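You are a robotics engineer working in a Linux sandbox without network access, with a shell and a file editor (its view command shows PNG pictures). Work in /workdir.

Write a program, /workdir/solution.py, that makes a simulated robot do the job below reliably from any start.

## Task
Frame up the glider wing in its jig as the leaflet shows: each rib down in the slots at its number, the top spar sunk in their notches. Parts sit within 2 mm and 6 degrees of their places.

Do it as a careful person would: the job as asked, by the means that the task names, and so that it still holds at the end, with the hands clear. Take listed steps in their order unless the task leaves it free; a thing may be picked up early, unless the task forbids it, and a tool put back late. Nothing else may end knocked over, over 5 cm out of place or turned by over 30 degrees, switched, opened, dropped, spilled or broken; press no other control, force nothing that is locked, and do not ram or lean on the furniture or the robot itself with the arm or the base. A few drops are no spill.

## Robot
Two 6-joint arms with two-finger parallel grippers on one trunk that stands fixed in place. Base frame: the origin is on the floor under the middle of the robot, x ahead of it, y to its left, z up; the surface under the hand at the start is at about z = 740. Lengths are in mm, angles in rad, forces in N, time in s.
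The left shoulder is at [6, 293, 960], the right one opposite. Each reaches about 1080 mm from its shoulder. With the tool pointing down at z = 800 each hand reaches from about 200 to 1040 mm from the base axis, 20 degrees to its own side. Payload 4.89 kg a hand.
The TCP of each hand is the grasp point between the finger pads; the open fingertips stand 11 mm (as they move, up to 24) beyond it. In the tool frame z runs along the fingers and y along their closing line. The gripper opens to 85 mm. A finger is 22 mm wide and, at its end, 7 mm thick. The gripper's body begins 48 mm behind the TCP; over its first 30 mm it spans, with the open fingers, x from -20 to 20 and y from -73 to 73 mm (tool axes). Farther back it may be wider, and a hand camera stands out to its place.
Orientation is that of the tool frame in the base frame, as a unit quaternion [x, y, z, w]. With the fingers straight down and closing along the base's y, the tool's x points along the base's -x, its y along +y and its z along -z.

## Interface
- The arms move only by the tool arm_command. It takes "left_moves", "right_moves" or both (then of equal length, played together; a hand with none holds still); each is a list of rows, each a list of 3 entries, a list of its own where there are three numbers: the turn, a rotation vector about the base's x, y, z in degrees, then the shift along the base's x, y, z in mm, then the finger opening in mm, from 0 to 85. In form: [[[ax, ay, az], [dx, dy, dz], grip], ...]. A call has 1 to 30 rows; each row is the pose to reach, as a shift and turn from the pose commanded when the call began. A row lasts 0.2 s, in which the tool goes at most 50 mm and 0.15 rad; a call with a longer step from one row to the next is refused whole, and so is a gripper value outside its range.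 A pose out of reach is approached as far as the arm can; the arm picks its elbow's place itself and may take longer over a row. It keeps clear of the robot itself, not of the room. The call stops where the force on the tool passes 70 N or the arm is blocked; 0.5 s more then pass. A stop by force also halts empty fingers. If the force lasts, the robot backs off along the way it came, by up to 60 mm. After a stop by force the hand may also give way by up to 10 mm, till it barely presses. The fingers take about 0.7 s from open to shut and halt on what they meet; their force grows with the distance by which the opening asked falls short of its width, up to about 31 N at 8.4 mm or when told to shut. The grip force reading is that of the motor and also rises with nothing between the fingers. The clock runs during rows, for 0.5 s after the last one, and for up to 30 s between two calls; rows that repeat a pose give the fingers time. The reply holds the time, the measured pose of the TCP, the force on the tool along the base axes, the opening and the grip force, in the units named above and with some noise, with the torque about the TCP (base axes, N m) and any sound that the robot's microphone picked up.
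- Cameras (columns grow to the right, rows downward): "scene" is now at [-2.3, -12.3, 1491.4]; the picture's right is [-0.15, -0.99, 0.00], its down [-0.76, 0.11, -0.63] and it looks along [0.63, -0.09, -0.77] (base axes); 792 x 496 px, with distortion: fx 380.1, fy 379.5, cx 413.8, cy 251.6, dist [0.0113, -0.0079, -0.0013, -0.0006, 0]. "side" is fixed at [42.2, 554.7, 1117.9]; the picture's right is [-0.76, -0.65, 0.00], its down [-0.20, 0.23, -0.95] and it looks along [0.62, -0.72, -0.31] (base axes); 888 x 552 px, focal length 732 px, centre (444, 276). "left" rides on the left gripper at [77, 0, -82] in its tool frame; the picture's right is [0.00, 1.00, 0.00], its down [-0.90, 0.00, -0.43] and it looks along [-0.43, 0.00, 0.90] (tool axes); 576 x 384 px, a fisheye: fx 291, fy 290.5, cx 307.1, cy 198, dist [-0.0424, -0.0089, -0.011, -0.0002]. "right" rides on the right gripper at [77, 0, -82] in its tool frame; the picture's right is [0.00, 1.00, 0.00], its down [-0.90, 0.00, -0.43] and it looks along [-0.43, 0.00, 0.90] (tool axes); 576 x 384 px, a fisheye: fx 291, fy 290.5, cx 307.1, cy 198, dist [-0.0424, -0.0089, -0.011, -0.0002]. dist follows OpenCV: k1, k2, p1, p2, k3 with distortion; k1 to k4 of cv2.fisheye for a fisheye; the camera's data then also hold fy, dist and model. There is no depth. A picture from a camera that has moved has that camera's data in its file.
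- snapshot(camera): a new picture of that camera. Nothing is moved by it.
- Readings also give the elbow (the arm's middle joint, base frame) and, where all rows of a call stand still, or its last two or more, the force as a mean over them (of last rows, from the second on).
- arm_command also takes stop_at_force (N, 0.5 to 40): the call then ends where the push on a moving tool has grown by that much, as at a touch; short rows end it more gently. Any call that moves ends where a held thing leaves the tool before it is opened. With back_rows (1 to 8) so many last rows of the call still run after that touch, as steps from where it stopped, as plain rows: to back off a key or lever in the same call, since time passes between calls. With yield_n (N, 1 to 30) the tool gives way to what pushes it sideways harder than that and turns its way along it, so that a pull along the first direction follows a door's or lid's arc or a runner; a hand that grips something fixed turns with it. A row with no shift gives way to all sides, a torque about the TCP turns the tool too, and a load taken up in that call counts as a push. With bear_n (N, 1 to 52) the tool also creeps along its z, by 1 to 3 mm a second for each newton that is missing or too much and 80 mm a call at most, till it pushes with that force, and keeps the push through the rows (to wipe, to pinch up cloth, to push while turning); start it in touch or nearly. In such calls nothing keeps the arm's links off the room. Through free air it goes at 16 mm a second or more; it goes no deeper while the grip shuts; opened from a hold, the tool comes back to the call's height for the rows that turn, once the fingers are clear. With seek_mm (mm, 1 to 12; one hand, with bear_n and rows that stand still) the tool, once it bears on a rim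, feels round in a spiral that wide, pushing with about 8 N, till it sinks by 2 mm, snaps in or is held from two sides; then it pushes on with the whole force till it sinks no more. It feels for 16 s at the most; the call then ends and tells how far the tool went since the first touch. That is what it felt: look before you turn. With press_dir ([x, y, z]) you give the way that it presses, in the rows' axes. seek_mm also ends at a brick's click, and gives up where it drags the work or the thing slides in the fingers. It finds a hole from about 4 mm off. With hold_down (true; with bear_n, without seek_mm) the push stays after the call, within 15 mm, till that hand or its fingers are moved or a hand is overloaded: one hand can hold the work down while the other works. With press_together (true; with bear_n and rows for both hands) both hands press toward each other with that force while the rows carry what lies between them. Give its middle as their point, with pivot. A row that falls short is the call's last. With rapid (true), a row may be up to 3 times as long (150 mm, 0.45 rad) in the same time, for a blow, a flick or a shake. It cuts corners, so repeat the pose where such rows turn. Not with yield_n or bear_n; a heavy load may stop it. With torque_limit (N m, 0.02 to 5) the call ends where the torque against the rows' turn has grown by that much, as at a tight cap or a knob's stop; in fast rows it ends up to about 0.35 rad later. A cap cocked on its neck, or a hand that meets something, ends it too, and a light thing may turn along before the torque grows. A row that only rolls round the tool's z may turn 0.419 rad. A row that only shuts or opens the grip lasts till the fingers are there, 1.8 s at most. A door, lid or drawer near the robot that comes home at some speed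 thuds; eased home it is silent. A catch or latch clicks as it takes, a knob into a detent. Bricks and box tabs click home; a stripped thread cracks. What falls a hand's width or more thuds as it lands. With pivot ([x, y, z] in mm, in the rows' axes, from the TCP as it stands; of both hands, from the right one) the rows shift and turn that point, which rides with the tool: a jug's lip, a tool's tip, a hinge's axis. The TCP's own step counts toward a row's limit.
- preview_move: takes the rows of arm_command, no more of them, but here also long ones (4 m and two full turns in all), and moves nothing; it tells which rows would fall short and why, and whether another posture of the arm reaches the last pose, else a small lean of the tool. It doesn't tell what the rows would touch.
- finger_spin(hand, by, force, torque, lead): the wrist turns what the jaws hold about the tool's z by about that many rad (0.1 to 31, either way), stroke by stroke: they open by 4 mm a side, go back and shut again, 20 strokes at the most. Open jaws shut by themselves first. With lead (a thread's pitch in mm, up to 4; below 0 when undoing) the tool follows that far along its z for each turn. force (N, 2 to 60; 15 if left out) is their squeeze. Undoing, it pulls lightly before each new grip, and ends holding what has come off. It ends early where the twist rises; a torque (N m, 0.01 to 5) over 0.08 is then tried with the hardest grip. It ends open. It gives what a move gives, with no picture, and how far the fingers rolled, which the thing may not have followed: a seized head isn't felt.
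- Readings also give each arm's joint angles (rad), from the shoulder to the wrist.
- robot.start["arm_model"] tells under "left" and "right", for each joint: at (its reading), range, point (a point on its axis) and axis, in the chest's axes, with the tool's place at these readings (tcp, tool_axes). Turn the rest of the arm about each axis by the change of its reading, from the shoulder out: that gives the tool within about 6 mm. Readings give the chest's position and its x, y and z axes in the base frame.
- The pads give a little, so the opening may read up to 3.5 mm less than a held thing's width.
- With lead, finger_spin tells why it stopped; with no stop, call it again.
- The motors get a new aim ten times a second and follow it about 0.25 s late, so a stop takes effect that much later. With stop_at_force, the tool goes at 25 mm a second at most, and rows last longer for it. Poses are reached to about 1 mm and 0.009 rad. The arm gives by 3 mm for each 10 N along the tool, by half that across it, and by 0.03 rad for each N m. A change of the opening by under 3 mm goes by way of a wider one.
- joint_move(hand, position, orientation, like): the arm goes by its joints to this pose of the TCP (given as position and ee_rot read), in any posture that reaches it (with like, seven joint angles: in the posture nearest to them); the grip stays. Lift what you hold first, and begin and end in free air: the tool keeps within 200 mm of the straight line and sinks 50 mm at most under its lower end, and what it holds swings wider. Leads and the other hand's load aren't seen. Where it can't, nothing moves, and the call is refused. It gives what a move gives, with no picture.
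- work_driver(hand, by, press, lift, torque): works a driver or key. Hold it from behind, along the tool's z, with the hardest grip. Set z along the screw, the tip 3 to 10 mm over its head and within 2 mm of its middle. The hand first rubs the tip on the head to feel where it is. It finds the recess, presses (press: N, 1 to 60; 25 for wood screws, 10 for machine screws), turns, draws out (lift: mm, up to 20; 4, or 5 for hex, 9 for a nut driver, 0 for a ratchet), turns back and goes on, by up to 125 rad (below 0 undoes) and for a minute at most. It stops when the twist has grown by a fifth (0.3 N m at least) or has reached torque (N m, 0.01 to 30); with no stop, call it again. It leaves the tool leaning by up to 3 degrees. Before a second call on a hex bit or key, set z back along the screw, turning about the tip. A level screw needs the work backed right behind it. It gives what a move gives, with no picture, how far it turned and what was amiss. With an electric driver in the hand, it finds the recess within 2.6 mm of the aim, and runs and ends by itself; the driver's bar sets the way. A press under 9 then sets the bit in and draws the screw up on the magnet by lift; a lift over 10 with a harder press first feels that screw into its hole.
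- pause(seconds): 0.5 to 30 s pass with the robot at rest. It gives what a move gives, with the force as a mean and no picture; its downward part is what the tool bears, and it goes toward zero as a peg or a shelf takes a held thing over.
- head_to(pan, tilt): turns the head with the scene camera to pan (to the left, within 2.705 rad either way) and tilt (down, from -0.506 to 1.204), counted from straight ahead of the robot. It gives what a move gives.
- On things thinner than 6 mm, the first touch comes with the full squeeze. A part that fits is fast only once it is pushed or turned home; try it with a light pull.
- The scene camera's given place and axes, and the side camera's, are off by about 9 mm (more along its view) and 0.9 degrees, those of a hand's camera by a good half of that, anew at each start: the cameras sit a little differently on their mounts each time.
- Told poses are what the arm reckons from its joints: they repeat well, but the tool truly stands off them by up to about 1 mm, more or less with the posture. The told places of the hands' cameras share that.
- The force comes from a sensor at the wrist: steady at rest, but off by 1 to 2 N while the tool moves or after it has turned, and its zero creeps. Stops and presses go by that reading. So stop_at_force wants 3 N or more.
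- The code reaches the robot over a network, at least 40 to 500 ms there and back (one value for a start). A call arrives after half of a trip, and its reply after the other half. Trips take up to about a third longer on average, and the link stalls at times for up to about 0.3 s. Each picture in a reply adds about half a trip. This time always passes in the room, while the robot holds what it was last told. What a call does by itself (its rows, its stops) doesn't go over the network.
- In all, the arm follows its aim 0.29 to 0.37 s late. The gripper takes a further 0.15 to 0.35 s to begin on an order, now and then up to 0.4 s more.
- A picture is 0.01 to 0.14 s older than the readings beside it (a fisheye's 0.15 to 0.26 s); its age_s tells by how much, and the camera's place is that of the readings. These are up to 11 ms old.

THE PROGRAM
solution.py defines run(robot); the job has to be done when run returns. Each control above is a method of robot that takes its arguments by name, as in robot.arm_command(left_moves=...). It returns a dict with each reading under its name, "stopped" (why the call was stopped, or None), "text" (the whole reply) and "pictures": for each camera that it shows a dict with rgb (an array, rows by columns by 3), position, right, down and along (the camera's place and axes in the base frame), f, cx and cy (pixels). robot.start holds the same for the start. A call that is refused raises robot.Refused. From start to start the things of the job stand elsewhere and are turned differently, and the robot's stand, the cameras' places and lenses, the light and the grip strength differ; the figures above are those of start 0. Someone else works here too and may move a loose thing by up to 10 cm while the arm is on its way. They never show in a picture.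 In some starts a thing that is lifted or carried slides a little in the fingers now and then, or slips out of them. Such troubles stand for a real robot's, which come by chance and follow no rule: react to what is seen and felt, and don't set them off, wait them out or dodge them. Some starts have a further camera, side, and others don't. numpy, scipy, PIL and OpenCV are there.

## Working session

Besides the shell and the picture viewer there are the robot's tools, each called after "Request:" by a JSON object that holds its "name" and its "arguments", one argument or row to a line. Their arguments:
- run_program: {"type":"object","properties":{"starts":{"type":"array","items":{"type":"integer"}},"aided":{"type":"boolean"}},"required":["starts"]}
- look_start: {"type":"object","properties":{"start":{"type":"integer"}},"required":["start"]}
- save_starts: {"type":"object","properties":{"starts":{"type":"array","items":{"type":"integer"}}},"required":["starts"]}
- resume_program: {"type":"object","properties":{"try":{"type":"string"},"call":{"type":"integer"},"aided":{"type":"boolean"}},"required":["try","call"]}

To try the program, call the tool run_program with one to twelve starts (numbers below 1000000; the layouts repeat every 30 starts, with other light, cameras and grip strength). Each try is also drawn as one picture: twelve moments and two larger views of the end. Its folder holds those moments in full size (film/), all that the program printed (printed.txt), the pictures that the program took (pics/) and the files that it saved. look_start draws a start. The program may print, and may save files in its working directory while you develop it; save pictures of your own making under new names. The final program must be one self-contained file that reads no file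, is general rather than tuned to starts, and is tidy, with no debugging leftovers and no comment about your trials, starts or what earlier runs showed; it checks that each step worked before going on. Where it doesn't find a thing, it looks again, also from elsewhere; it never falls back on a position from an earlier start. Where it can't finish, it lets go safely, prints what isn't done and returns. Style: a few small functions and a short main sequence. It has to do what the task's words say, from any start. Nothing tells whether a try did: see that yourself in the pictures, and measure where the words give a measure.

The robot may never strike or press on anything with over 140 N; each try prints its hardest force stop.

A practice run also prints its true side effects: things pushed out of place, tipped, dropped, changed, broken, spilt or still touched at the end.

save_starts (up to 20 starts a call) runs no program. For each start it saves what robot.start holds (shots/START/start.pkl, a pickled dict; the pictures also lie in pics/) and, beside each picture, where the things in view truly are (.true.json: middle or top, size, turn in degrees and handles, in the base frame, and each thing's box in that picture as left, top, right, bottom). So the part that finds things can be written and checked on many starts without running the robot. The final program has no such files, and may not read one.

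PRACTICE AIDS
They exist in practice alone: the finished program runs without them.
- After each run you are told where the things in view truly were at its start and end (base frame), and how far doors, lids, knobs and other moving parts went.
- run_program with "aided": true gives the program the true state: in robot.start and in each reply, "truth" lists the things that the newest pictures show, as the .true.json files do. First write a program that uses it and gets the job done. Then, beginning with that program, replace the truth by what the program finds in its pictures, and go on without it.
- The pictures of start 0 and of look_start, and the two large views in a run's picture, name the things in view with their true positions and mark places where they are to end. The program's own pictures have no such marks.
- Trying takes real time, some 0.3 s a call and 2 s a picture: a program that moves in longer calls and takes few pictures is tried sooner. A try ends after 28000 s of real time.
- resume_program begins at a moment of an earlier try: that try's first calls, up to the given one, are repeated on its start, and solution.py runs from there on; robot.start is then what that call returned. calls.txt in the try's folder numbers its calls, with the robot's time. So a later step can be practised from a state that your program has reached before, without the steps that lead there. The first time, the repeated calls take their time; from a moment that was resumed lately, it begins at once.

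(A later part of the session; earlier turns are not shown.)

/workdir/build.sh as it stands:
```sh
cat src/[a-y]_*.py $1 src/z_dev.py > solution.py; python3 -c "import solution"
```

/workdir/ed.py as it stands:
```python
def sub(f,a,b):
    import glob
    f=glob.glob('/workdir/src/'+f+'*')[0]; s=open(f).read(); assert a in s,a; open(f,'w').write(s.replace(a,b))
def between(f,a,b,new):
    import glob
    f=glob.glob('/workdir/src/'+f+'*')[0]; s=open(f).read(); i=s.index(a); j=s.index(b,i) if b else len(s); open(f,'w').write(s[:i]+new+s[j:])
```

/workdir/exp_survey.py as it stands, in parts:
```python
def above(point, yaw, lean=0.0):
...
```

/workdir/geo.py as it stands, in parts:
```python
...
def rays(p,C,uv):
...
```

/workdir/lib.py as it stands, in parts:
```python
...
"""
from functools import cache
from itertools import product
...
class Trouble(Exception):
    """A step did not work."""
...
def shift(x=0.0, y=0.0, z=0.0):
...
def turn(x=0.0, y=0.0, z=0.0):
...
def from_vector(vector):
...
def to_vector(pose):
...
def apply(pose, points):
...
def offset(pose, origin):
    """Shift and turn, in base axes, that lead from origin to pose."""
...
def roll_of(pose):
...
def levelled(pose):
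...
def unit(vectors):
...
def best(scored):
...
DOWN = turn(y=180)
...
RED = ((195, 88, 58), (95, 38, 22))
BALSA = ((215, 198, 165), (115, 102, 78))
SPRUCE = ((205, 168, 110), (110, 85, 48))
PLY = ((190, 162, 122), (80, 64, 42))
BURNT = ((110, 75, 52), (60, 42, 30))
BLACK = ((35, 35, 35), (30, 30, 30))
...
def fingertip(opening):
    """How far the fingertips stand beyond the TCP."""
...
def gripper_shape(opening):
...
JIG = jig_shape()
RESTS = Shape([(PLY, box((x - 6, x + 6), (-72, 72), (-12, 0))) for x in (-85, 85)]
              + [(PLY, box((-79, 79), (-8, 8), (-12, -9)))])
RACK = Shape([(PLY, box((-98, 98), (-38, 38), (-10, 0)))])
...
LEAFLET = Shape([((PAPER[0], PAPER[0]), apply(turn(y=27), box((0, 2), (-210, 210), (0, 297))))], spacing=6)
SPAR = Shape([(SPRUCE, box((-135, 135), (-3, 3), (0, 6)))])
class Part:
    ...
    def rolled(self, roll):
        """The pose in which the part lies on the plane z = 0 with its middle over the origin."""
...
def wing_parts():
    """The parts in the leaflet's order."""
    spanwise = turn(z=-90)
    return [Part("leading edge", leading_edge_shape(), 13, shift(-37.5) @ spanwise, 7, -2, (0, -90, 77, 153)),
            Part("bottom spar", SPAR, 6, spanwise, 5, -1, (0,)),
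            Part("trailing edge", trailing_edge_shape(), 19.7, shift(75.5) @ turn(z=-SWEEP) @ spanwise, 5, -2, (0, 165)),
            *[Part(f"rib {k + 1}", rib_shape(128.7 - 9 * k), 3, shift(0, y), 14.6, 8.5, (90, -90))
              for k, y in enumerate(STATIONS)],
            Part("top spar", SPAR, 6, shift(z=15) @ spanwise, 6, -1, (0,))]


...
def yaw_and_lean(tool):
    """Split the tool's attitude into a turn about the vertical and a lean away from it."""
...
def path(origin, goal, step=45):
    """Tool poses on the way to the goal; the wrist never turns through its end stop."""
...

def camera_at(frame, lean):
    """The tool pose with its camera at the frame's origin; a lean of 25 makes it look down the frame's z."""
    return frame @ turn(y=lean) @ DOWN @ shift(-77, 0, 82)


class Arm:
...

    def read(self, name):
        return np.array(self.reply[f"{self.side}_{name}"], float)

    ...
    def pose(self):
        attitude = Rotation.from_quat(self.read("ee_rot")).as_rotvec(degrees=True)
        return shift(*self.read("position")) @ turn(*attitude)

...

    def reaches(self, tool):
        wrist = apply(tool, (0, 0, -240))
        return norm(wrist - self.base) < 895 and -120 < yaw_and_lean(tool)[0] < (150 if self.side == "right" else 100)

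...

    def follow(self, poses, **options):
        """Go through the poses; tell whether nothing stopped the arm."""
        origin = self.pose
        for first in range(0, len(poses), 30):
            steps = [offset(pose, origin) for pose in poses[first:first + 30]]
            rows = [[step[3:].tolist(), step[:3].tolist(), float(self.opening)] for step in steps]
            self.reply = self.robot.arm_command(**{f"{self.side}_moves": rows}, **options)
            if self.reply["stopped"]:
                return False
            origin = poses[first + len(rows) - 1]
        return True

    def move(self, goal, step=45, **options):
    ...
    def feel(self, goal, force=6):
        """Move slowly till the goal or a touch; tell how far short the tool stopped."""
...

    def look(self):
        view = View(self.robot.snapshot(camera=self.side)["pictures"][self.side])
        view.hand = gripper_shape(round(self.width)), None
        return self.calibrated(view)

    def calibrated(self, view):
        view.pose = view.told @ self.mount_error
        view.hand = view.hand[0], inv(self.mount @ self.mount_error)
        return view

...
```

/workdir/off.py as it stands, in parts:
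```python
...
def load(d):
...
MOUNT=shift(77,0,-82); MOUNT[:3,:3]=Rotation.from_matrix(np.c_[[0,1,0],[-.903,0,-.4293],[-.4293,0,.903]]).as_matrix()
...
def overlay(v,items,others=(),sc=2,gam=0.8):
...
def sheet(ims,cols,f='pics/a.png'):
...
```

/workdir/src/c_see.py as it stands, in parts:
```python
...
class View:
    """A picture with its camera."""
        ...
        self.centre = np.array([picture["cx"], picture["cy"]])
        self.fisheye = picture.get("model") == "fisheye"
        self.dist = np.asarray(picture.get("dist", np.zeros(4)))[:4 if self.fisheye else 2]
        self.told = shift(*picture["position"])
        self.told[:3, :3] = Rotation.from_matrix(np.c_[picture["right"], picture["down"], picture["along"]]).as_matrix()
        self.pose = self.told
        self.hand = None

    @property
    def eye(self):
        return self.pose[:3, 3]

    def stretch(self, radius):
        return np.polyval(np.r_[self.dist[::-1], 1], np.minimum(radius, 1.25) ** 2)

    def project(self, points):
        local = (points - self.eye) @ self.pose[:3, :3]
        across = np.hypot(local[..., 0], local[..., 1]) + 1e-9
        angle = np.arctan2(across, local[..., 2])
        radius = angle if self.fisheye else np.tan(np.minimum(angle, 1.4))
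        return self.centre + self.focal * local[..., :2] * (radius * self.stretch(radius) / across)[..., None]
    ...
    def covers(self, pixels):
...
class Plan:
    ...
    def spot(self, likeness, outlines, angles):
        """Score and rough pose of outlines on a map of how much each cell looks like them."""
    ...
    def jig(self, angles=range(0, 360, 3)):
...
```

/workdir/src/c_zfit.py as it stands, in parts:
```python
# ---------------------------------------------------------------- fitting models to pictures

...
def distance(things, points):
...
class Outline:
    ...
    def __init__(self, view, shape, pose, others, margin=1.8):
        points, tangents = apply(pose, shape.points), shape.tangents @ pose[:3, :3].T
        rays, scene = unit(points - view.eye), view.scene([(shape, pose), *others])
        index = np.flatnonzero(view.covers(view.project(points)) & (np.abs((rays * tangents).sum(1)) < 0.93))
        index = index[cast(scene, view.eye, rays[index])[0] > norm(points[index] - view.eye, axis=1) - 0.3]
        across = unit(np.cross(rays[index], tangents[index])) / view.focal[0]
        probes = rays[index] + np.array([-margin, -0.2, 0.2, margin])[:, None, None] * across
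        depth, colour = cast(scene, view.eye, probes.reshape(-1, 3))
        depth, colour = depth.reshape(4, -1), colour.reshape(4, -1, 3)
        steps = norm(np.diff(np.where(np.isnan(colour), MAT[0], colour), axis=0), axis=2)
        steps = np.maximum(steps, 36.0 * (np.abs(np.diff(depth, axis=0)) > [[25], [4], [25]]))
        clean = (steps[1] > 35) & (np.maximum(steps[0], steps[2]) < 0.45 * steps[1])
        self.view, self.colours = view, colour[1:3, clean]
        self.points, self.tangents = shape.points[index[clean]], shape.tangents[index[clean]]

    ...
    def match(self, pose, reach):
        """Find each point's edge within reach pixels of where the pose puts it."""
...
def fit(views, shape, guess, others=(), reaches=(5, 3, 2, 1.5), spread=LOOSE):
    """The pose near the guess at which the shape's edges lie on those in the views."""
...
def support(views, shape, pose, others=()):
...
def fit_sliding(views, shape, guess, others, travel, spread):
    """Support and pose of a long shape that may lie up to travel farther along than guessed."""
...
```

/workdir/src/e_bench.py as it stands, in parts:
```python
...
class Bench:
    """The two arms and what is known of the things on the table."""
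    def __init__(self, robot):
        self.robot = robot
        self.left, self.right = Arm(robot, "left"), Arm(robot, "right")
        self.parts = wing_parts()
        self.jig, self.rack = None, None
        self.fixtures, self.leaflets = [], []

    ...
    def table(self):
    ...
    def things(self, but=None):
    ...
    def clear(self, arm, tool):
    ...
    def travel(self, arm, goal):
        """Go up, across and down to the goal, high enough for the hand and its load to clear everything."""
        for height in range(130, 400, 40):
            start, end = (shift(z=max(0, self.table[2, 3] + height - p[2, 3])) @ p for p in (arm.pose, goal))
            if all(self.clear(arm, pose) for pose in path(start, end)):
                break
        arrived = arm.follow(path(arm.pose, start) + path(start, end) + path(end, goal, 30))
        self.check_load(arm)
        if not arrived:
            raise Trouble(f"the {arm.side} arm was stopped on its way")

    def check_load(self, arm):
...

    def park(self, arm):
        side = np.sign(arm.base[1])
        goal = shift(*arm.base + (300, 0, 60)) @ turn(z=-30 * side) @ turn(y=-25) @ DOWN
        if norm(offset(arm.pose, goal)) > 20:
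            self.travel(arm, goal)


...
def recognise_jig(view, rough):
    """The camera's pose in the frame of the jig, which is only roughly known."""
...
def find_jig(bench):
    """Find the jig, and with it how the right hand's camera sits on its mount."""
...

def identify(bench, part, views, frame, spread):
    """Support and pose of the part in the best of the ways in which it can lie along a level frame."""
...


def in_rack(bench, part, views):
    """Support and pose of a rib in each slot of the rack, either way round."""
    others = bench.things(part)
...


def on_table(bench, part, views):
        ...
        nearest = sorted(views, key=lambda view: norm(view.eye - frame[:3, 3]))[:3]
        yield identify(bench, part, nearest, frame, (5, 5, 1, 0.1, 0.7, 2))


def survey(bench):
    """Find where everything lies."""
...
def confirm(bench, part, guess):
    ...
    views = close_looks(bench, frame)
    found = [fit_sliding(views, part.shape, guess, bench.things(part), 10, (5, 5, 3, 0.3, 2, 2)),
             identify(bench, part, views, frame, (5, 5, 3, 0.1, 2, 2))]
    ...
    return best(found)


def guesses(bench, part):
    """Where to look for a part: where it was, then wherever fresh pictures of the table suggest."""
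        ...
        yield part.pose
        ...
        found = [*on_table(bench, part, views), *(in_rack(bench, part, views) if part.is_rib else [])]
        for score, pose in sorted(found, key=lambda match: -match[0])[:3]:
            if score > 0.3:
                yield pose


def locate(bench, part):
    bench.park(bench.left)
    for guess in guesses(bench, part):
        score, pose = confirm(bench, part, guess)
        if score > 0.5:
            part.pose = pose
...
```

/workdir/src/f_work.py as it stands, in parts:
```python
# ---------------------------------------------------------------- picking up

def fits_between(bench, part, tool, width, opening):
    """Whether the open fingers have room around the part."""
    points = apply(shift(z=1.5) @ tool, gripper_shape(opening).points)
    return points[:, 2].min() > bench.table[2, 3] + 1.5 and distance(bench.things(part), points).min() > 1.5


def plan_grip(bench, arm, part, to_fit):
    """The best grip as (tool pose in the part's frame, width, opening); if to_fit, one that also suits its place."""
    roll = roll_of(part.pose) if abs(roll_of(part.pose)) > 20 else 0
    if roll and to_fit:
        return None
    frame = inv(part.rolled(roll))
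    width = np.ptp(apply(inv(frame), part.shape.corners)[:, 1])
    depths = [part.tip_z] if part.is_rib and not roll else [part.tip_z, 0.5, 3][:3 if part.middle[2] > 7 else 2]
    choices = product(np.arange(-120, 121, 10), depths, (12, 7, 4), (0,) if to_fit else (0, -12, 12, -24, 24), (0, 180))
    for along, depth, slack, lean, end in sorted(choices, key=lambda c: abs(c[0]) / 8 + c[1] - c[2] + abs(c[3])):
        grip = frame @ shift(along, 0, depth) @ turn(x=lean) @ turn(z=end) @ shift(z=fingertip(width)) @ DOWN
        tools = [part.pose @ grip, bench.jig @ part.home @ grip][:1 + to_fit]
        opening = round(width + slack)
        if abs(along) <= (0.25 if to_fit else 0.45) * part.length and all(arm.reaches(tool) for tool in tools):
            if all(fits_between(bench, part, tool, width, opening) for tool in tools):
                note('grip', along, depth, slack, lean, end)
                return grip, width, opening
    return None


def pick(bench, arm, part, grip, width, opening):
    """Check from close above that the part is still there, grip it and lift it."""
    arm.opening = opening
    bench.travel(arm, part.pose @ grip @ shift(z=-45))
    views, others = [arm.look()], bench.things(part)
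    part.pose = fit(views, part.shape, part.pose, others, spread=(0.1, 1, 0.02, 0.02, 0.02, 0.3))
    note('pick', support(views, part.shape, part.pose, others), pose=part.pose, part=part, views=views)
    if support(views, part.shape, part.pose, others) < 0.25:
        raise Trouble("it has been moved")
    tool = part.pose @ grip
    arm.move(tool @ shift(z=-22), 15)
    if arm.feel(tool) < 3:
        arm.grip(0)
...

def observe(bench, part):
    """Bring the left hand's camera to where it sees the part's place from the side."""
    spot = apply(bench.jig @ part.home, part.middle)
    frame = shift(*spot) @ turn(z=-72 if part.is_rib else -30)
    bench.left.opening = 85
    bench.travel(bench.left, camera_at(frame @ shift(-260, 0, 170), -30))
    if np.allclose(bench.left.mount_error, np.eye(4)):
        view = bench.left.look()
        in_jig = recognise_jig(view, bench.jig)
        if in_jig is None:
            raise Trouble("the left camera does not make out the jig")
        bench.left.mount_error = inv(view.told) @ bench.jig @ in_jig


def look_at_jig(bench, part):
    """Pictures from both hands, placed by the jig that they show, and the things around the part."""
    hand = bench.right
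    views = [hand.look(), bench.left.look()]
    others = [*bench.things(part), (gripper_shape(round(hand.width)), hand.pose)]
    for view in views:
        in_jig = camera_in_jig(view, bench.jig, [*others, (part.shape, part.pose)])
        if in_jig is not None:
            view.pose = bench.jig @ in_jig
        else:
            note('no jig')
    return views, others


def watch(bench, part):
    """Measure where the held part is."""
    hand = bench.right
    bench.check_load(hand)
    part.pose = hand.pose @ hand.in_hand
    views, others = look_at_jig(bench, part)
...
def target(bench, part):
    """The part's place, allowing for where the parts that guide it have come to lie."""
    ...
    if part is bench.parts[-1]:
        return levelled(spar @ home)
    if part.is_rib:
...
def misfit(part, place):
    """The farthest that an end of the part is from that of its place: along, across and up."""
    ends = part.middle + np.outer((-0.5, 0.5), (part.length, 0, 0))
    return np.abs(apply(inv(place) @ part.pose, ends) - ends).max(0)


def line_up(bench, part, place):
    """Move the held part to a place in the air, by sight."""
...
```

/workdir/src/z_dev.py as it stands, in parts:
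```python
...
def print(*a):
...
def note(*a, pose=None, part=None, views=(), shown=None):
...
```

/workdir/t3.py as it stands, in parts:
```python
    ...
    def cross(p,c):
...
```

```bash
cd /workdir && grep -h watch runs/010_start[078]/notes.txt | awk '{gsub(/[][]/,""); if ($12^2>4||$14^2>4||$16^2>2) print}'; cat > exp.py <<'E'
def run(robot):
    L, R = Arm(robot, 'left'), Arm(robot, 'right')
    H = shift(520, -20, 900)
    def hand(sign, d, pitch, roll): return H @ turn(x=-sign*roll) @ shift(x=d) @ turn(y=pitch) @ shift(z=22) @ DOWN
    first = True
    for roll in (45, 90):
      for lp in (0, 20, -20):
        R.opening = 15; L.opening = 19
        R.move(hand(-1, 0, 0, roll) @ shift(z=-130))
        L.move(hand(1, 0, lp, roll))
        print('L', roll, lp, offset(L.pose, hand(1, 0, lp, roll)).round(), L.read('joint angles').round(1), R.read('joint angles').round(1))
        for sg in ((1, -1) if lp == 0 else (-np.sign(lp),)):
            out = []
            for d in (0, 25, 35, 45, 60, 80, 110):
                goal = hand(-1, sg*d, -lp, roll)
                rows = [[s[3:].tolist(), s[:3].tolist(), 15.0] for s in [offset(p, R.pose) for p in (goal @ shift(z=-100), goal @ shift(z=-30), goal)]]
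                r = robot.preview_move(right_moves=rows)
                if first: print({k: v for k, v in r.items() if k != 'truth'}); first = False
                out.append(f"{d}:" + r['text'][-60:])
            print('  ', sg, out)
E
sh build.sh exp.py
```

```text
81 watch 0.49 home 2.7 0.0 1.5 -0.0 -0.7 0.2 slid 2.5 -0.0 -0.0 0.0 -0.3 -0.0
296 watch 0.43 home 0.8 -0.2 3.1 -0.1 -3.7 0.1 slid 0.7 0.1 0.1 -0.0 -3.1 0.0
```

Request:
{"name": "run_program", "arguments": {
  "starts": [4],
  "aided": true
}}

```text
start 4: the program ran to its end; ended at 28 s after 68 calls; force stops 0; side effects: timer battery was pushed out of place; picture: runs/011_start4/film.png
truly, at the start (base frame, mm): leading edge strip middle [626.0, 109.0, 759.0], turned 0.0 degrees; spruce spar middle [626.0, 143.0, 755.0], turned 0.0 degrees; spruce spar middle [626.0, 171.0, 755.0], turned 0.0 degrees; trailing edge strip middle [626.0, 206.0, 756.0], turned 10.0 degrees; wing rib middle [642.0, -352.0, 755.0], turned 0.0 degrees; wing rib middle [546.0, -352.0, 755.0], turned 0.0 degrees; wing rib middle [706.0, -352.0, 755.0], turned 0.0 degrees; wing rib middle [578.0, -352.0, 755.0], turned 0.0 degrees; wing rib middle [674.0, -352.0, 755.0], turned 0.0 degrees; wing rib middle [610.0, -352.0, 755.0], turned 0.0 degrees; green receiver card middle [656.0, 324.0, 766.0], turned -90.0 degrees; red receiver card middle [656.0, 358.0, 766.0], turned -90.0 degrees; blue receiver card middle [656.0, 392.0, 766.0], turned -90.0 degrees; timer battery middle [556.0, 395.0, 752.0], turned -86.0 degrees; yellow receiver card middle [656.0, 426.0, 766.0], turned -90.0 degrees; timer antenna middle [501.0, 485.0, 776.0], turned 90.0 degrees
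truly, at the end (base frame, mm): leading edge strip middle [626.0, 109.0, 759.0], turned 0.0 degrees; spruce spar middle [626.0, 143.0, 755.0], turned 0.0 degrees; spruce spar middle [626.0, 171.0, 755.0], turned 0.0 degrees; trailing edge strip middle [626.0, 206.0, 756.0], turned 10.0 degrees; wing rib middle [642.0, -352.0, 755.0], turned 0.0 degrees; wing rib middle [546.0, -352.0, 755.0], turned 0.0 degrees; wing rib middle [706.0, -352.0, 755.0], turned 0.0 degrees; wing rib middle [578.0, -352.0, 755.0], turned 0.0 degrees; wing rib middle [674.0, -352.0, 755.0], turned 0.0 degrees; wing rib middle [610.0, -352.0, 755.0], turned 0.0 degrees; green receiver card middle [656.0, 324.0, 766.0], turned -90.0 degrees; wing leaflet middle [911.0, -189.0, 873.0], turned -92.0 degrees; red receiver card middle [656.0, 358.0, 766.0], turned -90.0 degrees; blue receiver card middle [656.0, 392.0, 766.0], turned -90.0 degrees; timer battery middle [580.0, 413.0, 752.0], turned -49.0 degrees
L 45 0 [ 0.  0.  0.  0. -0. -0.] [0.2 0.4 0.  2.1 2.7 0.8 0.3] [-0.   0.   0.   2.1  2.1  0.8 -0. ]
{'stopped': None, 'text': 'every row is in reach', 'every row is in reach': '', 'pictures': {}}
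   1 ['0:every row is in reach', '25:every row is in reach', '35:every row is in reach', '45:every row is in reach', '60:every row is in reach', '80:every row is in reach', '110:every row is in reach']
   -1 ['0:every row is in reach', '25:every row is in reach', '35:every row is in reach', '45:every row is in reach', '60:every row is in reach', '80:every row is in reach', '110:every row is in reach']
L 45 20 [-1. -0.  1. -0.  0. -0.] [ 0.2  0.5  0.   1.8  2.   0.8 -0. ] [-0.   0.1  0.   2.1  2.1  0.8 -0. ]
   -1 ['0:every row is in reach', '25:every row is in reach', '35:every row is in reach', '45:every row is in reach', '60:every row is in reach', '80:every row is in reach', '110:every row is in reach']
L 45 -20 [ 0. -1. -1. -0.  0.  0.] [0.3 0.4 0.  2.2 3.3 1.  0.7] [-0.   0.   0.   2.1  2.1  0.8 -0. ]
   1 ['0:every row is in reach', '25:every row is in reach', '35:every row is in reach', '45:every row is in reach', '60:every row is in reach', '80:every row is in reach', '110:every row is in reach']
L 90 0 [-0.  1. 16.  1. -0.  0.] [0.1 1.  0.  1.9 4.3 0.1 1.4] [-0.3  0.5  0.   2.   1.   0.3 -1.6]
   1 ['0:every row is in reach', '25:every row is in reach', '35:every row is in reach', '45:every row is in reach', '60:every row is in reach', '80:every row is in reach', '110:every row is in reach']
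   -1 ['0:every row is in reach', '25:every row is in reach', '35:every row is in reach', '45:every row is in reach', '60:every row is in reach', '80:every row is in reach', '110:every row is in reach']
L 90 20 [-6.  2. 13.  1. -1. 17.] [0.1 0.9 0.  2.  3.7 0.  0.8] [-0.3  0.5  0.   2.   1.   0.3 -1.6]
   -1 ['0:every row is in reach', '25:every row is in reach', '35:every row is in reach', '45:every row is in reach', '60:every row is in reach', '80:every row is in reach', '110:every row is in reach']
L 90 -20 [ 3.  1.  5.  1. -0. -2.] [0.1 1.  0.  2.  4.6 0.5 1.5] [-0.3  0.5  0.   2.   1.   0.3 -1.6]
   1 ['0:every row is in reach', '25:every row is in reach', '35:every row is in reach', '45:every row is in reach', '60:every row is in reach', '80:every row is in reach', '110:every row is in reach']
cpu 0 calls 69 pics 0
```

```bash
cd /workdir && cat >> off.py <<'E'
def noted(d):
    """yield (n,kind,part,pose,views,others) of a run's notes"""
    log,V=load(d); P={p.name:p for p in wing_parts()}
    for n,kind,name,pose,vs,parts,fx in pickle.load(open(d+'/notes.pkl','rb')):
        views=[]
        for told,p,h in vs:
            v=[v for v in V if v.n<=n and np.allclose(v.told,told)][-1]; v.pose=p; v.hand=v.hand[0],h; views.append(v)
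        others=list(zip((JIG,RACK,RESTS,LEAFLET),fx))+[(P[k].shape,p) for k,p in parts if k!=name and p is not None]
        if kind in('watch','seated'): others.append((views[0].hand[0],views[0].pose@views[0].hand[1]))
        yield n,kind,P[name],pose,views,others
def crop(v,part,pose,others,size=(570,400)):
    u=v.project(apply(pose,part.shape.points)); u=u[v.covers(u)]
    if not len(u): return np.zeros((size[1],size[0],3),np.uint8)
    lo,hi=u.min(0)-25,u.max(0)+25; sc=min(4,*(np.array(size)/(hi-lo)))
    a=overlay(v,[(part.shape,pose)],others,sc=sc)[::-1,::-1]
    return cv2.getRectSubPix(np.ascontiguousarray(a),size,tuple(map(float,((lo+hi)/2*sc).round()+.5)))[::-1,::-1].copy()
E
cat > sh.py <<'E'
from off import *
ims=[]
for arg in sys.argv[1:]:
    d,ns=arg.split(':'); ns=list(map(int,ns.split(',')))
    for n,kind,part,pose,views,others in noted('runs/'+d.replace('_','_start')):
        if n in ns:
            ns.remove(n)
            for v in views:
                a=crop(v,part,pose,others,(430,340)); cv2.putText(a,f'{d} {n} {kind} {part.name} {support([v],part.shape,pose,others):.2f}',(4,14),0,0.45,(0,0,255),1); ims.append(a)
sheet(ims,min(4,len(ims)))
E
OMP_NUM_THREADS=1 python3 sh.py 010_4:123,283,296,299,303,88
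```

```text
(no output)
```

View /workdir/pics/a.png

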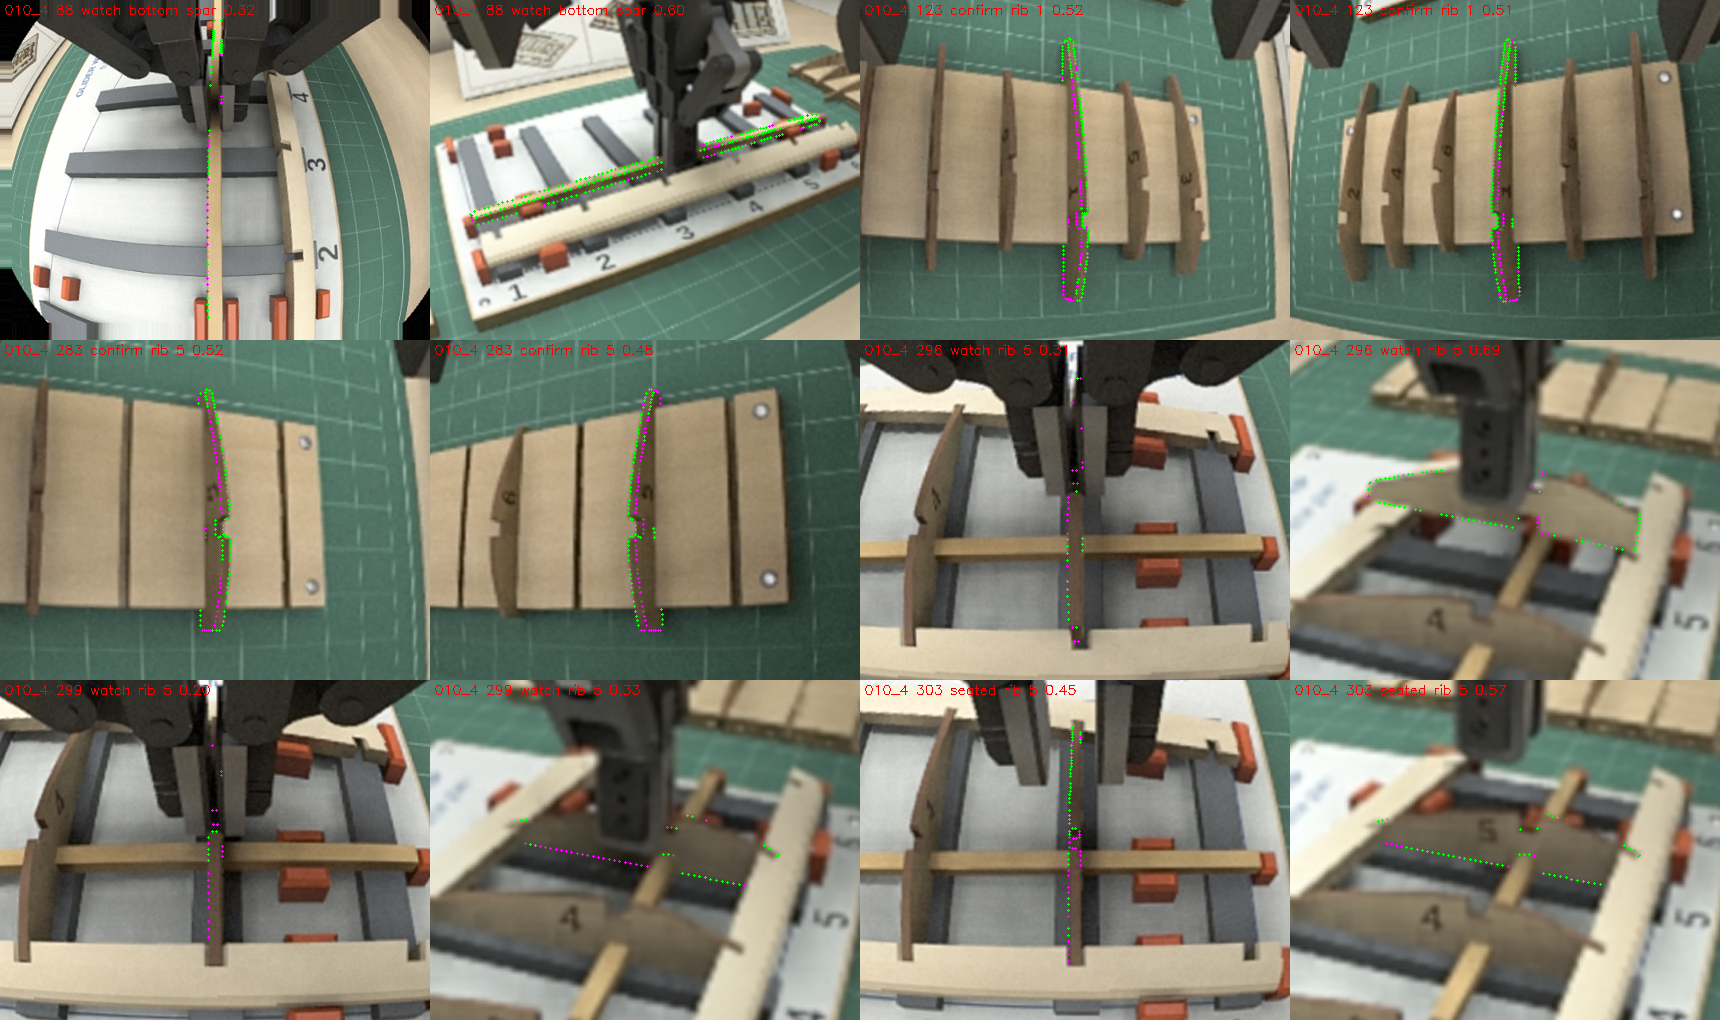

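```bash
cd /workdir && cat > t6.py <<'E'
from off import *
A=[];B=[];Rr=[]
for d in sorted(glob.glob('runs/007_*'))+sorted(glob.glob('runs/010_*')):
    log,V=load(d); m=np.array([to_vector(inv(v.tool)@v.told@inv(MOUNT)) for v in V if v.side=='right']); print(d[-2:],m.mean(0),m.std(0)[:3])
    for v in V:
        if v.side=='right': A.append(np.c_[v.tool[:3,:3],np.eye(3)]); B.append((v.told@inv(MOUNT))[:3,3]-v.tool[:3,3])
print(np.linalg.lstsq(np.concatenate(A),np.concatenate(B),rcond=None)[0], to_vector(MOUNT), to_vector(shift(77,0,-82)@turn(y=-25.43)@turn(z=90)))
E
OMP_NUM_THREADS=1 python3 t6.py; for s in 0 7 8; do grep -A1 target runs/010_start$s/notes.txt | grep watch | head -5| cut -d']' -f2; done
```

```text
30 [ 0.25  0.08 -0.81  0.02 -0.08  0.03] [0.45 0.44 0.23]
32 [ 0.18 -0.26 -0.66 -0.01 -0.04  0.12] [0.49 0.38 0.35]
37 [-0.02 -0.03 -1.01 -0.01 -0.04  0.05] [0.52 0.78 0.19]
38 [-0.08  0.05 -0.62  0.03 -0.1  -0.06] [0.36 0.46 0.13]
42 [-0.05  0.08 -0.39  0.01 -0.06  0.02] [0.43 0.2  0.13]
43 [ 0.05 -0.04 -0.45 -0.01 -0.02 -0.01] [0.5  0.23 0.18]
44 [ 0.39 -0.27 -0.82  0.01  0.01  0.02] [0.49 0.88 0.18]
51 [-0.16  0.22 -1.11  0.01 -0.08  0.05] [0.86 0.55 0.25]
52 [-0.03  0.16 -0.67  0.02 -0.1   0.06] [0.58 0.36 0.2 ]
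56 [ 0.13 -0.05 -0.44  0.03 -0.09  0.01] [0.45 0.44 0.25]
57 [ 0.02  0.07 -0.71 -0.02 -0.04  0.03] [0.38 0.49 0.12]
59 [ 0.08 -0.16 -0.87 -0.01 -0.06  0.09] [0.6  0.64 0.27]
t0 [-0.23 -0.35 -0.95  0.01 -0.04  0.07] [0.59 0.52 0.28]
t4 [ 0.03  0.3  -0.73 -0.02 -0.07  0.03] [0.51 0.48 0.22]
t7 [-0.35 -0.04 -0.46 -0.01 -0.06 -0.04] [0.42 0.42 0.18]
t8 [-0.25  0.54 -0.89  0.   -0.04 -0.09] [0.59 0.6  0.18]
[-0.17  0.05  0.34  0.2   0.03  1.07] [ 77.     0.   -82.   -19.94 -19.94  88.39] [ 77.     0.   -82.   -19.94 -19.94  88.39]
 slid [-0.0 0.7 0.8 -0.0 0.3 -0.0
 slid [0.6 -0.2 1.3 0.0 0.7 -0.1
 slid [-0.0 0.1 -1.9 0.0 -0.1 -0.1
 slid [-0.0 0.2 0.9 0.0 0.0 -0.2
 slid [0.6 0.2 1.3 0.0 0.1 0.1
 slid [0.1 0.2 1.2 -0.0 0.6 -0.0
 slid [1.4 0.2 1.4 -0.0 -0.3 -0.0
 slid [-0.4 0.1 0.2 0.0 -0.1 -0.0
```

```bash
cd /workdir && python3 - <<'E'
from ed import *
sub('b_','BALSA = ((215, 198, 165), (115, 102, 78))','BALSA = ((215, 198, 165), (112, 96, 70))')
sub('b_','BURNT = ((110, 75, 52), (60, 42, 30))','BURNT = ((112, 88, 66), (65, 48, 35))')
sub('b_','spanwise, 7, -2,','spanwise, 7, -2.5,'); sub('b_','spanwise, 5, -1,','spanwise, 5, -2.5,'); sub('b_','spanwise, 5, -2,','spanwise, 5, -4,'); sub('b_','spanwise, 6, -1,','spanwise, 6, -2.5,')
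sub('c_zf','[-margin, -0.2, 0.2, margin])','[-1, -0.25, 0.25, 1])')
sub('c_zf','across = unit(np.cross(rays[index], tangents[index])) / view.focal[0]','across = unit(np.cross(rays[index], tangents[index])) * margin / view.focal[0]')
sub('a_','from functools','from collections import namedtuple\nfrom functools')
between('d_','def camera_at','    def read(','''MOUNT = shift(77, 0, -82) @ turn(y=-25.5) @ turn(z=90)


def camera_at(frame, lean):
    """The tool pose with its camera at the frame's origin; a lean of 25 makes it look down the frame's z."""
    return frame @ turn(y=lean) @ DOWN @ shift(*-MOUNT[:3, 3])


class Arm:
    """One arm; both share the newest readings."""

    def __init__(self, robot, side, readings):
        self.robot, self.side, self.readings = robot, side, readings
        self.base = np.add(readings["chest position"], readings["arm_model"][side]["point"][0])
        self.opening = 85.0
        self.mount_error = np.eye(4)
        self.play = np.zeros(3)  # between the tool's place as told with a picture and as read
        self.load, self.in_hand = None, None

''')
sub('d_','self.reply[f"','self.readings[f"')
sub('d_','shift(*self.read("position")) @','shift(*self.read("position") + self.play) @')
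sub('d_','''            self.reply = self.robot.arm_command(**{f"{self.side}_moves": rows}, **options)
            if self.reply["stopped"]:''','''            self.readings.update(self.robot.arm_command(**{f"{self.side}_moves": rows}, **options))
            self.check_load()
            if self.readings["stopped"]:''')
sub('d_','''    def follow(''','''    def check_load(self):
        if self.load and self.width < 1.2:
            self.load.pose, self.load = None, None
            raise Trouble("it slipped out of the fingers")

    def follow(''')
between('d_','    def look(',None,'''    def look(self):
        view = View(self.robot.snapshot(camera=self.side)["pictures"][self.side])
        self.play = (view.told @ inv(MOUNT))[:3, 3] - self.read("position")
        view.pose = view.told @ self.mount_error
        view.hand = gripper_shape(round(self.width)), inv(MOUNT @ self.mount_error)
        return view


''')
sub('e_','''        self.left, self.right = Arm(robot, "left"), Arm(robot, "right")''','''        readings = dict(robot.start)
        self.left, self.right = self.arms = [Arm(robot, side, readings) for side in ("left", "right")]''')
between('e_','        arrived = arm.follow','    def park(','''        if not arm.follow(path(arm.pose, start) + path(start, end) + path(end, goal, 30)):
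            self.check_loads()
            raise Trouble(f"the {arm.side} arm was stopped on its way")

    def check_loads(self):
        for arm in self.arms:
            if arm.load:
                arm.grip(0)

    def look_from(self, tool):
        if tool[1, 3] > self.jig[1, 3] - 160:
            self.park(self.left)
        self.right.opening = 85
        while not self.clear(self.right, tool):
            tool = shift(x=-10, z=15) @ tool
        self.travel(self.right, tool)
        return self.right.look()

''')
sub('e_','''def locate(bench, part):
    bench.park(bench.left)
''','''def locate(bench, part):
''')
between('e_','def identify(','def in_rack','''def refit(bench, part, views, guess, travel):
    spread = (5, 3, 3, 3 if part.is_rib else 0.3, 2, 2)
    return fit_sliding(views, part.shape, guess, bench.things(part), travel, spread)


def identify(bench, part, views, frame):
    """Support and pose of the part in the best of the ways in which it can lie along a frame."""
    ways = product(part.rolls, (0,) if part.shape is SPAR else (0, 180))
    return best(refit(bench, part, views, frame @ turn(z=end) @ part.rolled(roll), part.length / 5) for roll, end in ways)


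''')
sub('e_','frame, (5, 5, 1, 0.1, 0.7, 2))','frame)')
between('e_','    found = [fit_sliding(views','def guesses','''    found = [refit(bench, part, views, guess, 10), identify(bench, part, views, frame)]
    note('confirm', part.name, found[0][0], found[1][0], pose=best(found)[1], part=part, views=views)
    return best(found)


''')
sub('e_',"        for score, pose in sorted(found, key=lambda match: -match[0])[:3]:\n","        for score, pose in sorted(found, key=lambda match: -match[0])[:3]:\n            note('guess', score, pose=pose, part=part)\n")
sub('e_','if score > 0.5:','if score > 0.48:')
sub('b_','14.6, 8.5, (90, -90))','14.6, 8.5, (90, -90, 45, -45, 0))')
between('f_','# ---------------------------------------------------------------- picking up','# ---------------------------------------------------------------- fitting','''# ---------------------------------------------------------------- picking up

# The tool's pose in the part's frame, the part's width there, the opening beforehand and the way from its middle.
Grip = namedtuple("Grip", "pose width opening along")


def grips(part, pose, rolls=(0, 90, -90, 180), leans=(0, -12, 12, -24, 24), near=0, within=0.45):
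    """Ways to grip the part as it lies, best first: deep, wide open, upright and near the wanted spot."""
    def cost(choice):
        roll, lean, along, depth, slack = choice
        return abs(along - near) / 8 + 1.5 * depth - slack + abs(lean) / 4 + tilt(roll, lean) / 5 + 2 * bool(roll)

    def tilt(roll, lean):
        return abs((lying_roll - roll + lean + 180) % 360 - 180)

    lying_roll, spots = roll_of(pose), [x for x in range(-120, 121, 10) if abs(x) <= within * part.length]
    for roll, lean, along, depth, slack in sorted(product(rolls, leans, spots, (-3, 0, 2.5), (12, 7, 4)), key=cost):
        if tilt(roll, lean) > 48:
            continue
        section = apply(turn(x=roll), part.shape.points[abs(part.shape.points[:, 0] - part.middle[0] - along) < 11])
        low, high = section.min(0), section.max(0)
        tip = part.tip_z + depth + 3 if not roll else low[2] + depth
        if tip < high[2] - 10 or tip <= low[2] + 0.5:
            width = high[1] - low[1]
            frame = turn(x=-roll) @ shift(part.middle[0] + along, low[1] + width / 2, tip) @ turn(x=lean)
            for end in (0, 180):
                yield Grip(frame @ turn(z=end) @ shift(z=fingertip(width)) @ DOWN, width, round(width + slack), along)


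def feasible(bench, arm, part, pose, grip):
    """Whether the arm reaches this grip on the part at this pose, with room for its open fingers."""
    if not arm.reaches(pose @ grip.pose):
        return False
    points = apply(shift(z=3) @ pose @ grip.pose, gripper_shape(grip.opening).points)
    return points[:, 2].min() > bench.table[2, 3] + 1.5 and distance(bench.things(part), points).min() > 1.5


def fitting_grips(bench, part):
    """The grips with which the right hand can put the part in its place."""
    home = bench.jig @ part.home
    return (grip for grip in grips(part, home, (0,), (0,), within=0.25) if feasible(bench, bench.right, part, home, grip))


def first_feasible(bench, arm, part, choices):
    return next((grip for grip in choices if feasible(bench, arm, part, part.pose, grip)), None)


def close_on(bench, arm, part, grip):
    """From just short of the grip, check that the part is still there, go in and close the fingers."""
    views, others = [arm.look()], bench.things(part) + [other.solid for other in bench.arms if other.load]
    across = np.abs(grip.pose[:3, :3])
    spread = np.r_[across @ (0.1, 1, 0.02), across @ (0.02, 0.02, 0.5)]
    pose = fit(views, part.shape, part.pose, others, (7, 5, 3, 2, 1.5), spread)
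    note('pick', arm.side, support(views, part.shape, pose, others), 'grip', to_vector(grip.pose @ DOWN), grip.width, grip.opening, pose=pose, part=part, views=views)
    if support(views, part.shape, pose, others) < 0.25:
        raise Trouble("it has been moved")
    part.pose, tool = pose, pose @ grip.pose
    arm.move(tool @ shift(z=-22), 15)
    if arm.feel(tool @ shift(z=0.5)) < 4:
        arm.grip(0)
        note('width', arm.width, offset(arm.pose, tool))
        if abs(arm.width - grip.width) < 0.3 * grip.width + 0.5:
            arm.load, arm.in_hand = part, inv(grip.pose)
            return
        arm.grip(grip.opening)
    arm.move(tool @ shift(z=-40), 10)
    raise Trouble("the fingers did not get hold of it")


def pick(bench, arm, part, grip):
    arm.opening = grip.opening
    bench.travel(arm, part.pose @ grip.pose @ shift(z=-45))
    close_on(bench, arm, part, grip)
    arm.move(shift(z=35) @ arm.pose, 10)


def let_go(arm, retreat=35):
    part, arm.load = arm.load, None
    part.pose = arm.pose @ arm.in_hand
    arm.grip(arm.width + 8)
    arm.move(arm.pose @ shift(z=-retreat), retreat / 4)


def lay_out(bench, arm):
    """Put the held part down in the open in front of the jig, where both hands reach it."""
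    part = arm.load
    tool = turn(z=90 if yaw_and_lean(arm.pose)[0] > 0 else -90) @ DOWN
    corners = apply(tool @ arm.in_hand, part.shape.corners)
    tool = shift(*-corners.mean(0)[:2], -corners[:, 2].min()) @ tool
    tools = [bench.table @ shift(x, y) @ tool for x in (-100, -150, -200) for y in (70, -40)]
    tool = next((tool for tool in tools if bench.clear(arm, tool)), tools[-1])
    bench.park(bench.left if arm is bench.right else bench.right)
    bench.travel(arm, shift(z=30) @ tool)
    arm.feel(shift(z=-5) @ tool, 4)
    let_go(arm)


def hand_over(bench, part, held):
    """Pass a part that lay on its side or back from the left hand to the right, which grips it from above."""
    left, right = bench.arms
    grip = next(grip for grip in fitting_grips(bench, part) if abs(grip.along - held.along) >= 30)
    roll = roll_of(DOWN @ left.in_hand)
    pose = shift(450, -20, 1000) @ turn(z=-50 if roll > 0 else 130) @ turn(x=roll / 2) @ shift(*-part.middle)
    bench.travel(left, pose @ held.pose)
    part.pose = left.pose @ left.in_hand
    note('present', roll, offset(part.pose, pose), left.read('joint angles'))
    grip = grip._replace(opening=grip.opening + 14)
    right.opening = grip.opening
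    bench.travel(right, part.pose @ grip.pose @ shift(z=-140))
    right.move(part.pose @ grip.pose @ shift(z=-45), 25)
    try:
        close_on(bench, right, part, grip)
        note('taken', right.read('joint angles'), right.read('force'))
        let_go(left, 100)
    finally:
        right.move(right.pose @ shift(z=-80), 25)
    bench.park(left)


def take(bench, part):
    """Get the part into the right hand, held so that it can go into its place; or lay it out for that."""
    left, right = bench.arms
    grip = first_feasible(bench, right, part, fitting_grips(bench, part)) if abs(roll_of(part.pose)) < 35 else None
    if grip:
        return pick(bench, right, part, grip)
    fallen = abs(roll_of(part.pose)) > 60
    for arm in (left, right) if fallen else (right, left):
        grip = first_feasible(bench, arm, part, grips(part, part.pose, near=-25 if fallen else 0))
        if grip:
            if arm is left:
                bench.park(right)
                calibrate_left(bench)
            pick(bench, arm, part, grip)
            return hand_over(bench, part, grip) if fallen and arm is left else lay_out(bench, arm)
    raise Trouble("neither hand can grip it where it lies")


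''')
sub('d_','''    def reaches(''','''    @property
    def solid(self):
        return gripper_shape(round(self.width)), self.pose

    def reaches(''')
between('f_','def observe(','    views = [hand.look()','''def observe(bench, part):
    """Bring the left hand's camera to where it sees the part's place from the side."""
    frame = shift(*apply(bench.jig @ part.home, part.middle)) @ turn(z=-72 if part.is_rib else -30)
    bench.left.opening = 85
    bench.travel(bench.left, camera_at(frame @ shift(-260, 0, 170), -30))


def calibrate_left(bench):
    """Learn, once, how the left hand's camera sits on its mount."""
    for height in (130, 170, 100):
        if not np.allclose(bench.left.mount_error, np.eye(4)):
            return
        bench.park(bench.right)
        told, seen = [], []
        for yaw, roll in ((60, 0), (-30, -25), (-110, 0)):
            bench.travel(bench.left, bench.jig @ shift(0, 40, height) @ turn(z=yaw) @ turn(x=roll) @ DOWN)
            view = bench.left.look()
            in_jig = recognise_jig(view, bench.jig)
            if in_jig is not None:
                seen.append(to_vector(inv(view.told) @ bench.jig @ in_jig))
        note('left', *seen)
        if seen:
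            bench.left.mount_error = from_vector(np.mean(seen, axis=0))


def look_at_jig(bench, part):
    """Pictures from both hands, placed by the jig that they show, and the things around the part."""
    hand = bench.right
''')
sub('f_','(gripper_shape(round(hand.width)), hand.pose)]','hand.solid]')
sub('f_','    bench.check_load(hand)\n','    hand.check_load()\n')
sub('f_','''        return levelled(spar @ home)''','''        moved = to_vector(inv(home) @ spar @ home)
        return home @ shift(y=moved[1]) @ turn(z=moved[5])''')
sub('f_','''                bench.park(right)
                calibrate_left(bench)
''','''                bench.park(right)
''')
between('f_','def line_up(',None,'''def line_up(bench, part, place, tolerance):
    """Move the held part to a place in the air, by sight."""
    hand = bench.right
    for _ in range(5):
        if (misfit(part, place) < tolerance).all():
            return
        hand.feel(place @ inv(part.pose) @ hand.pose)
        watch(bench, part)


def lower(bench, part, place):
    """Lower the held part into its guides; a rib's nose is drawn into its slot on the way."""
    hand = bench.right
    poses, holding = [hand.pose], inv(part.pose) @ hand.pose
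    for point in [(0.9, 0, 10.5), (-0.7, 0, 9), (-0.4, 0, -0.5)] if part.is_rib else [(0, 0, -0.5)]:
        poses += path(poses[-1], place @ shift(*point) @ holding, 2)
    hand.follow(poses[1:], stop_at_force=8)
    note('force', hand.read('force'))
    watch(bench, part)


def insert(bench, part):
    """Carry the held part over its place, set it into its guides and let go."""
    hand, place = bench.right, target(bench, part)
    note('target', to_vector(inv(bench.jig @ part.home) @ place))
    bench.travel(hand, place @ shift(z=part.entry + 8 + part.length / 20) @ inv(hand.in_hand))
    observe(bench, part)
    watch(bench, part)
    over = place @ shift(0.9 * part.is_rib, 0, part.entry + 2.5)
    for _ in range(4):
        line_up(bench, part, over, (0.8, 0.7, 1.5))
        lower(bench, part, place)
        if misfit(part, place)[2] < 2.5:
            break
        hand.move(shift(z=over[2, 3] - part.pose[2, 3]) @ hand.pose, 5)
        watch(bench, part)
    else:
        lower(bench, part, place)
    if part is bench.parts[-1]:
        line_up(bench, part, place @ shift(z=0.5), (0.7, 1.5, 2))
    let_go(hand)


def in_place(bench, part):
    return part.pose is not None and abs(roll_of(part.pose)) < 6 and misfit(part, bench.jig @ part.home).max() < 1.6


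def seated(bench, part):
    """Look whether the part that was just let go sits in its place."""
    home = bench.jig @ part.home
    views, others = look_at_jig(bench, part)
    poses = [fit(views, part.shape, guess, others, spread=(1, 1, 1, 0.1, 0.5, 0.3)) for guess in (home, part.pose)]
    score, part.pose = best((support(views, part.shape, pose, others), pose) for pose in poses)
    note('seated', score, to_vector(inv(home) @ part.pose), misfit(part, home), views=views, part=part, pose=part.pose)
    return score > 0.4 and in_place(bench, part)


def install(bench, part):
    for _ in range(5):
        try:
            for arm in bench.arms:
                if arm.load:
                    lay_out(bench, arm)
            locate(bench, part)
            if in_place(bench, part):
                return
            take(bench, part)
            if bench.right.load:
                insert(bench, part)
                if seated(bench, part):
                    return
        except Trouble as trouble:
            print(f"{part.name}: {trouble}")
            if 'to be seen' in str(trouble): break
    raise Trouble(f"the {part.name} could not be fitted")


def run(robot):
    bench = Bench(robot)
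    try:
        find_jig(bench)
        survey(bench)
        calibrate_left(bench)
        for part in bench.parts:
            install(bench, part)
    except Trouble as trouble:
        print(f"Not done: {trouble}.")
    bench.park(bench.left)
    bench.park(bench.right)
''')
sub('f_','''    return np.abs(apply(inv(place) @ part.pose, ends) - ends).max(0)''','''    return np.abs(apply(inv(place) @ part.pose, ends) - ends).max(0)''')
E
cat > exp_drop.py <<'E'


import random
_DONE = set()
_watch, _install, _travel = watch, install, Bench.travel
def _drop(bench):
    h = bench.right; part = h.load; _DONE.add(part.name); h.load = None; h.grip(h.width + 5); h.load = part; note('DROP', part.name); h.grip(0)
def watch(bench, part):
    if part.name in HOVER and part.name not in _DONE: _drop(bench)
    _watch(bench, part)
def _trav(bench, arm, goal):
    if arm.load and arm.load.name in MID and arm.load.name not in _DONE:
        p = path(arm.pose, goal); p = p[random.randrange(len(p))].copy(); p[2, 3] = 870
        _travel(bench, arm, p); _drop(bench)
    _travel(bench, arm, goal)
Bench.travel = _trav
def install(bench, part):
    try: _install(bench, part)
    except Trouble as t: print(t)
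_n = [f'rib {k}' for k in range(1, 7)]; random.seed(); random.shuffle(_n)
HOVER, MID = _n[:2], _n[2:4]
E
sh build.sh
```

```text
(no output)
```

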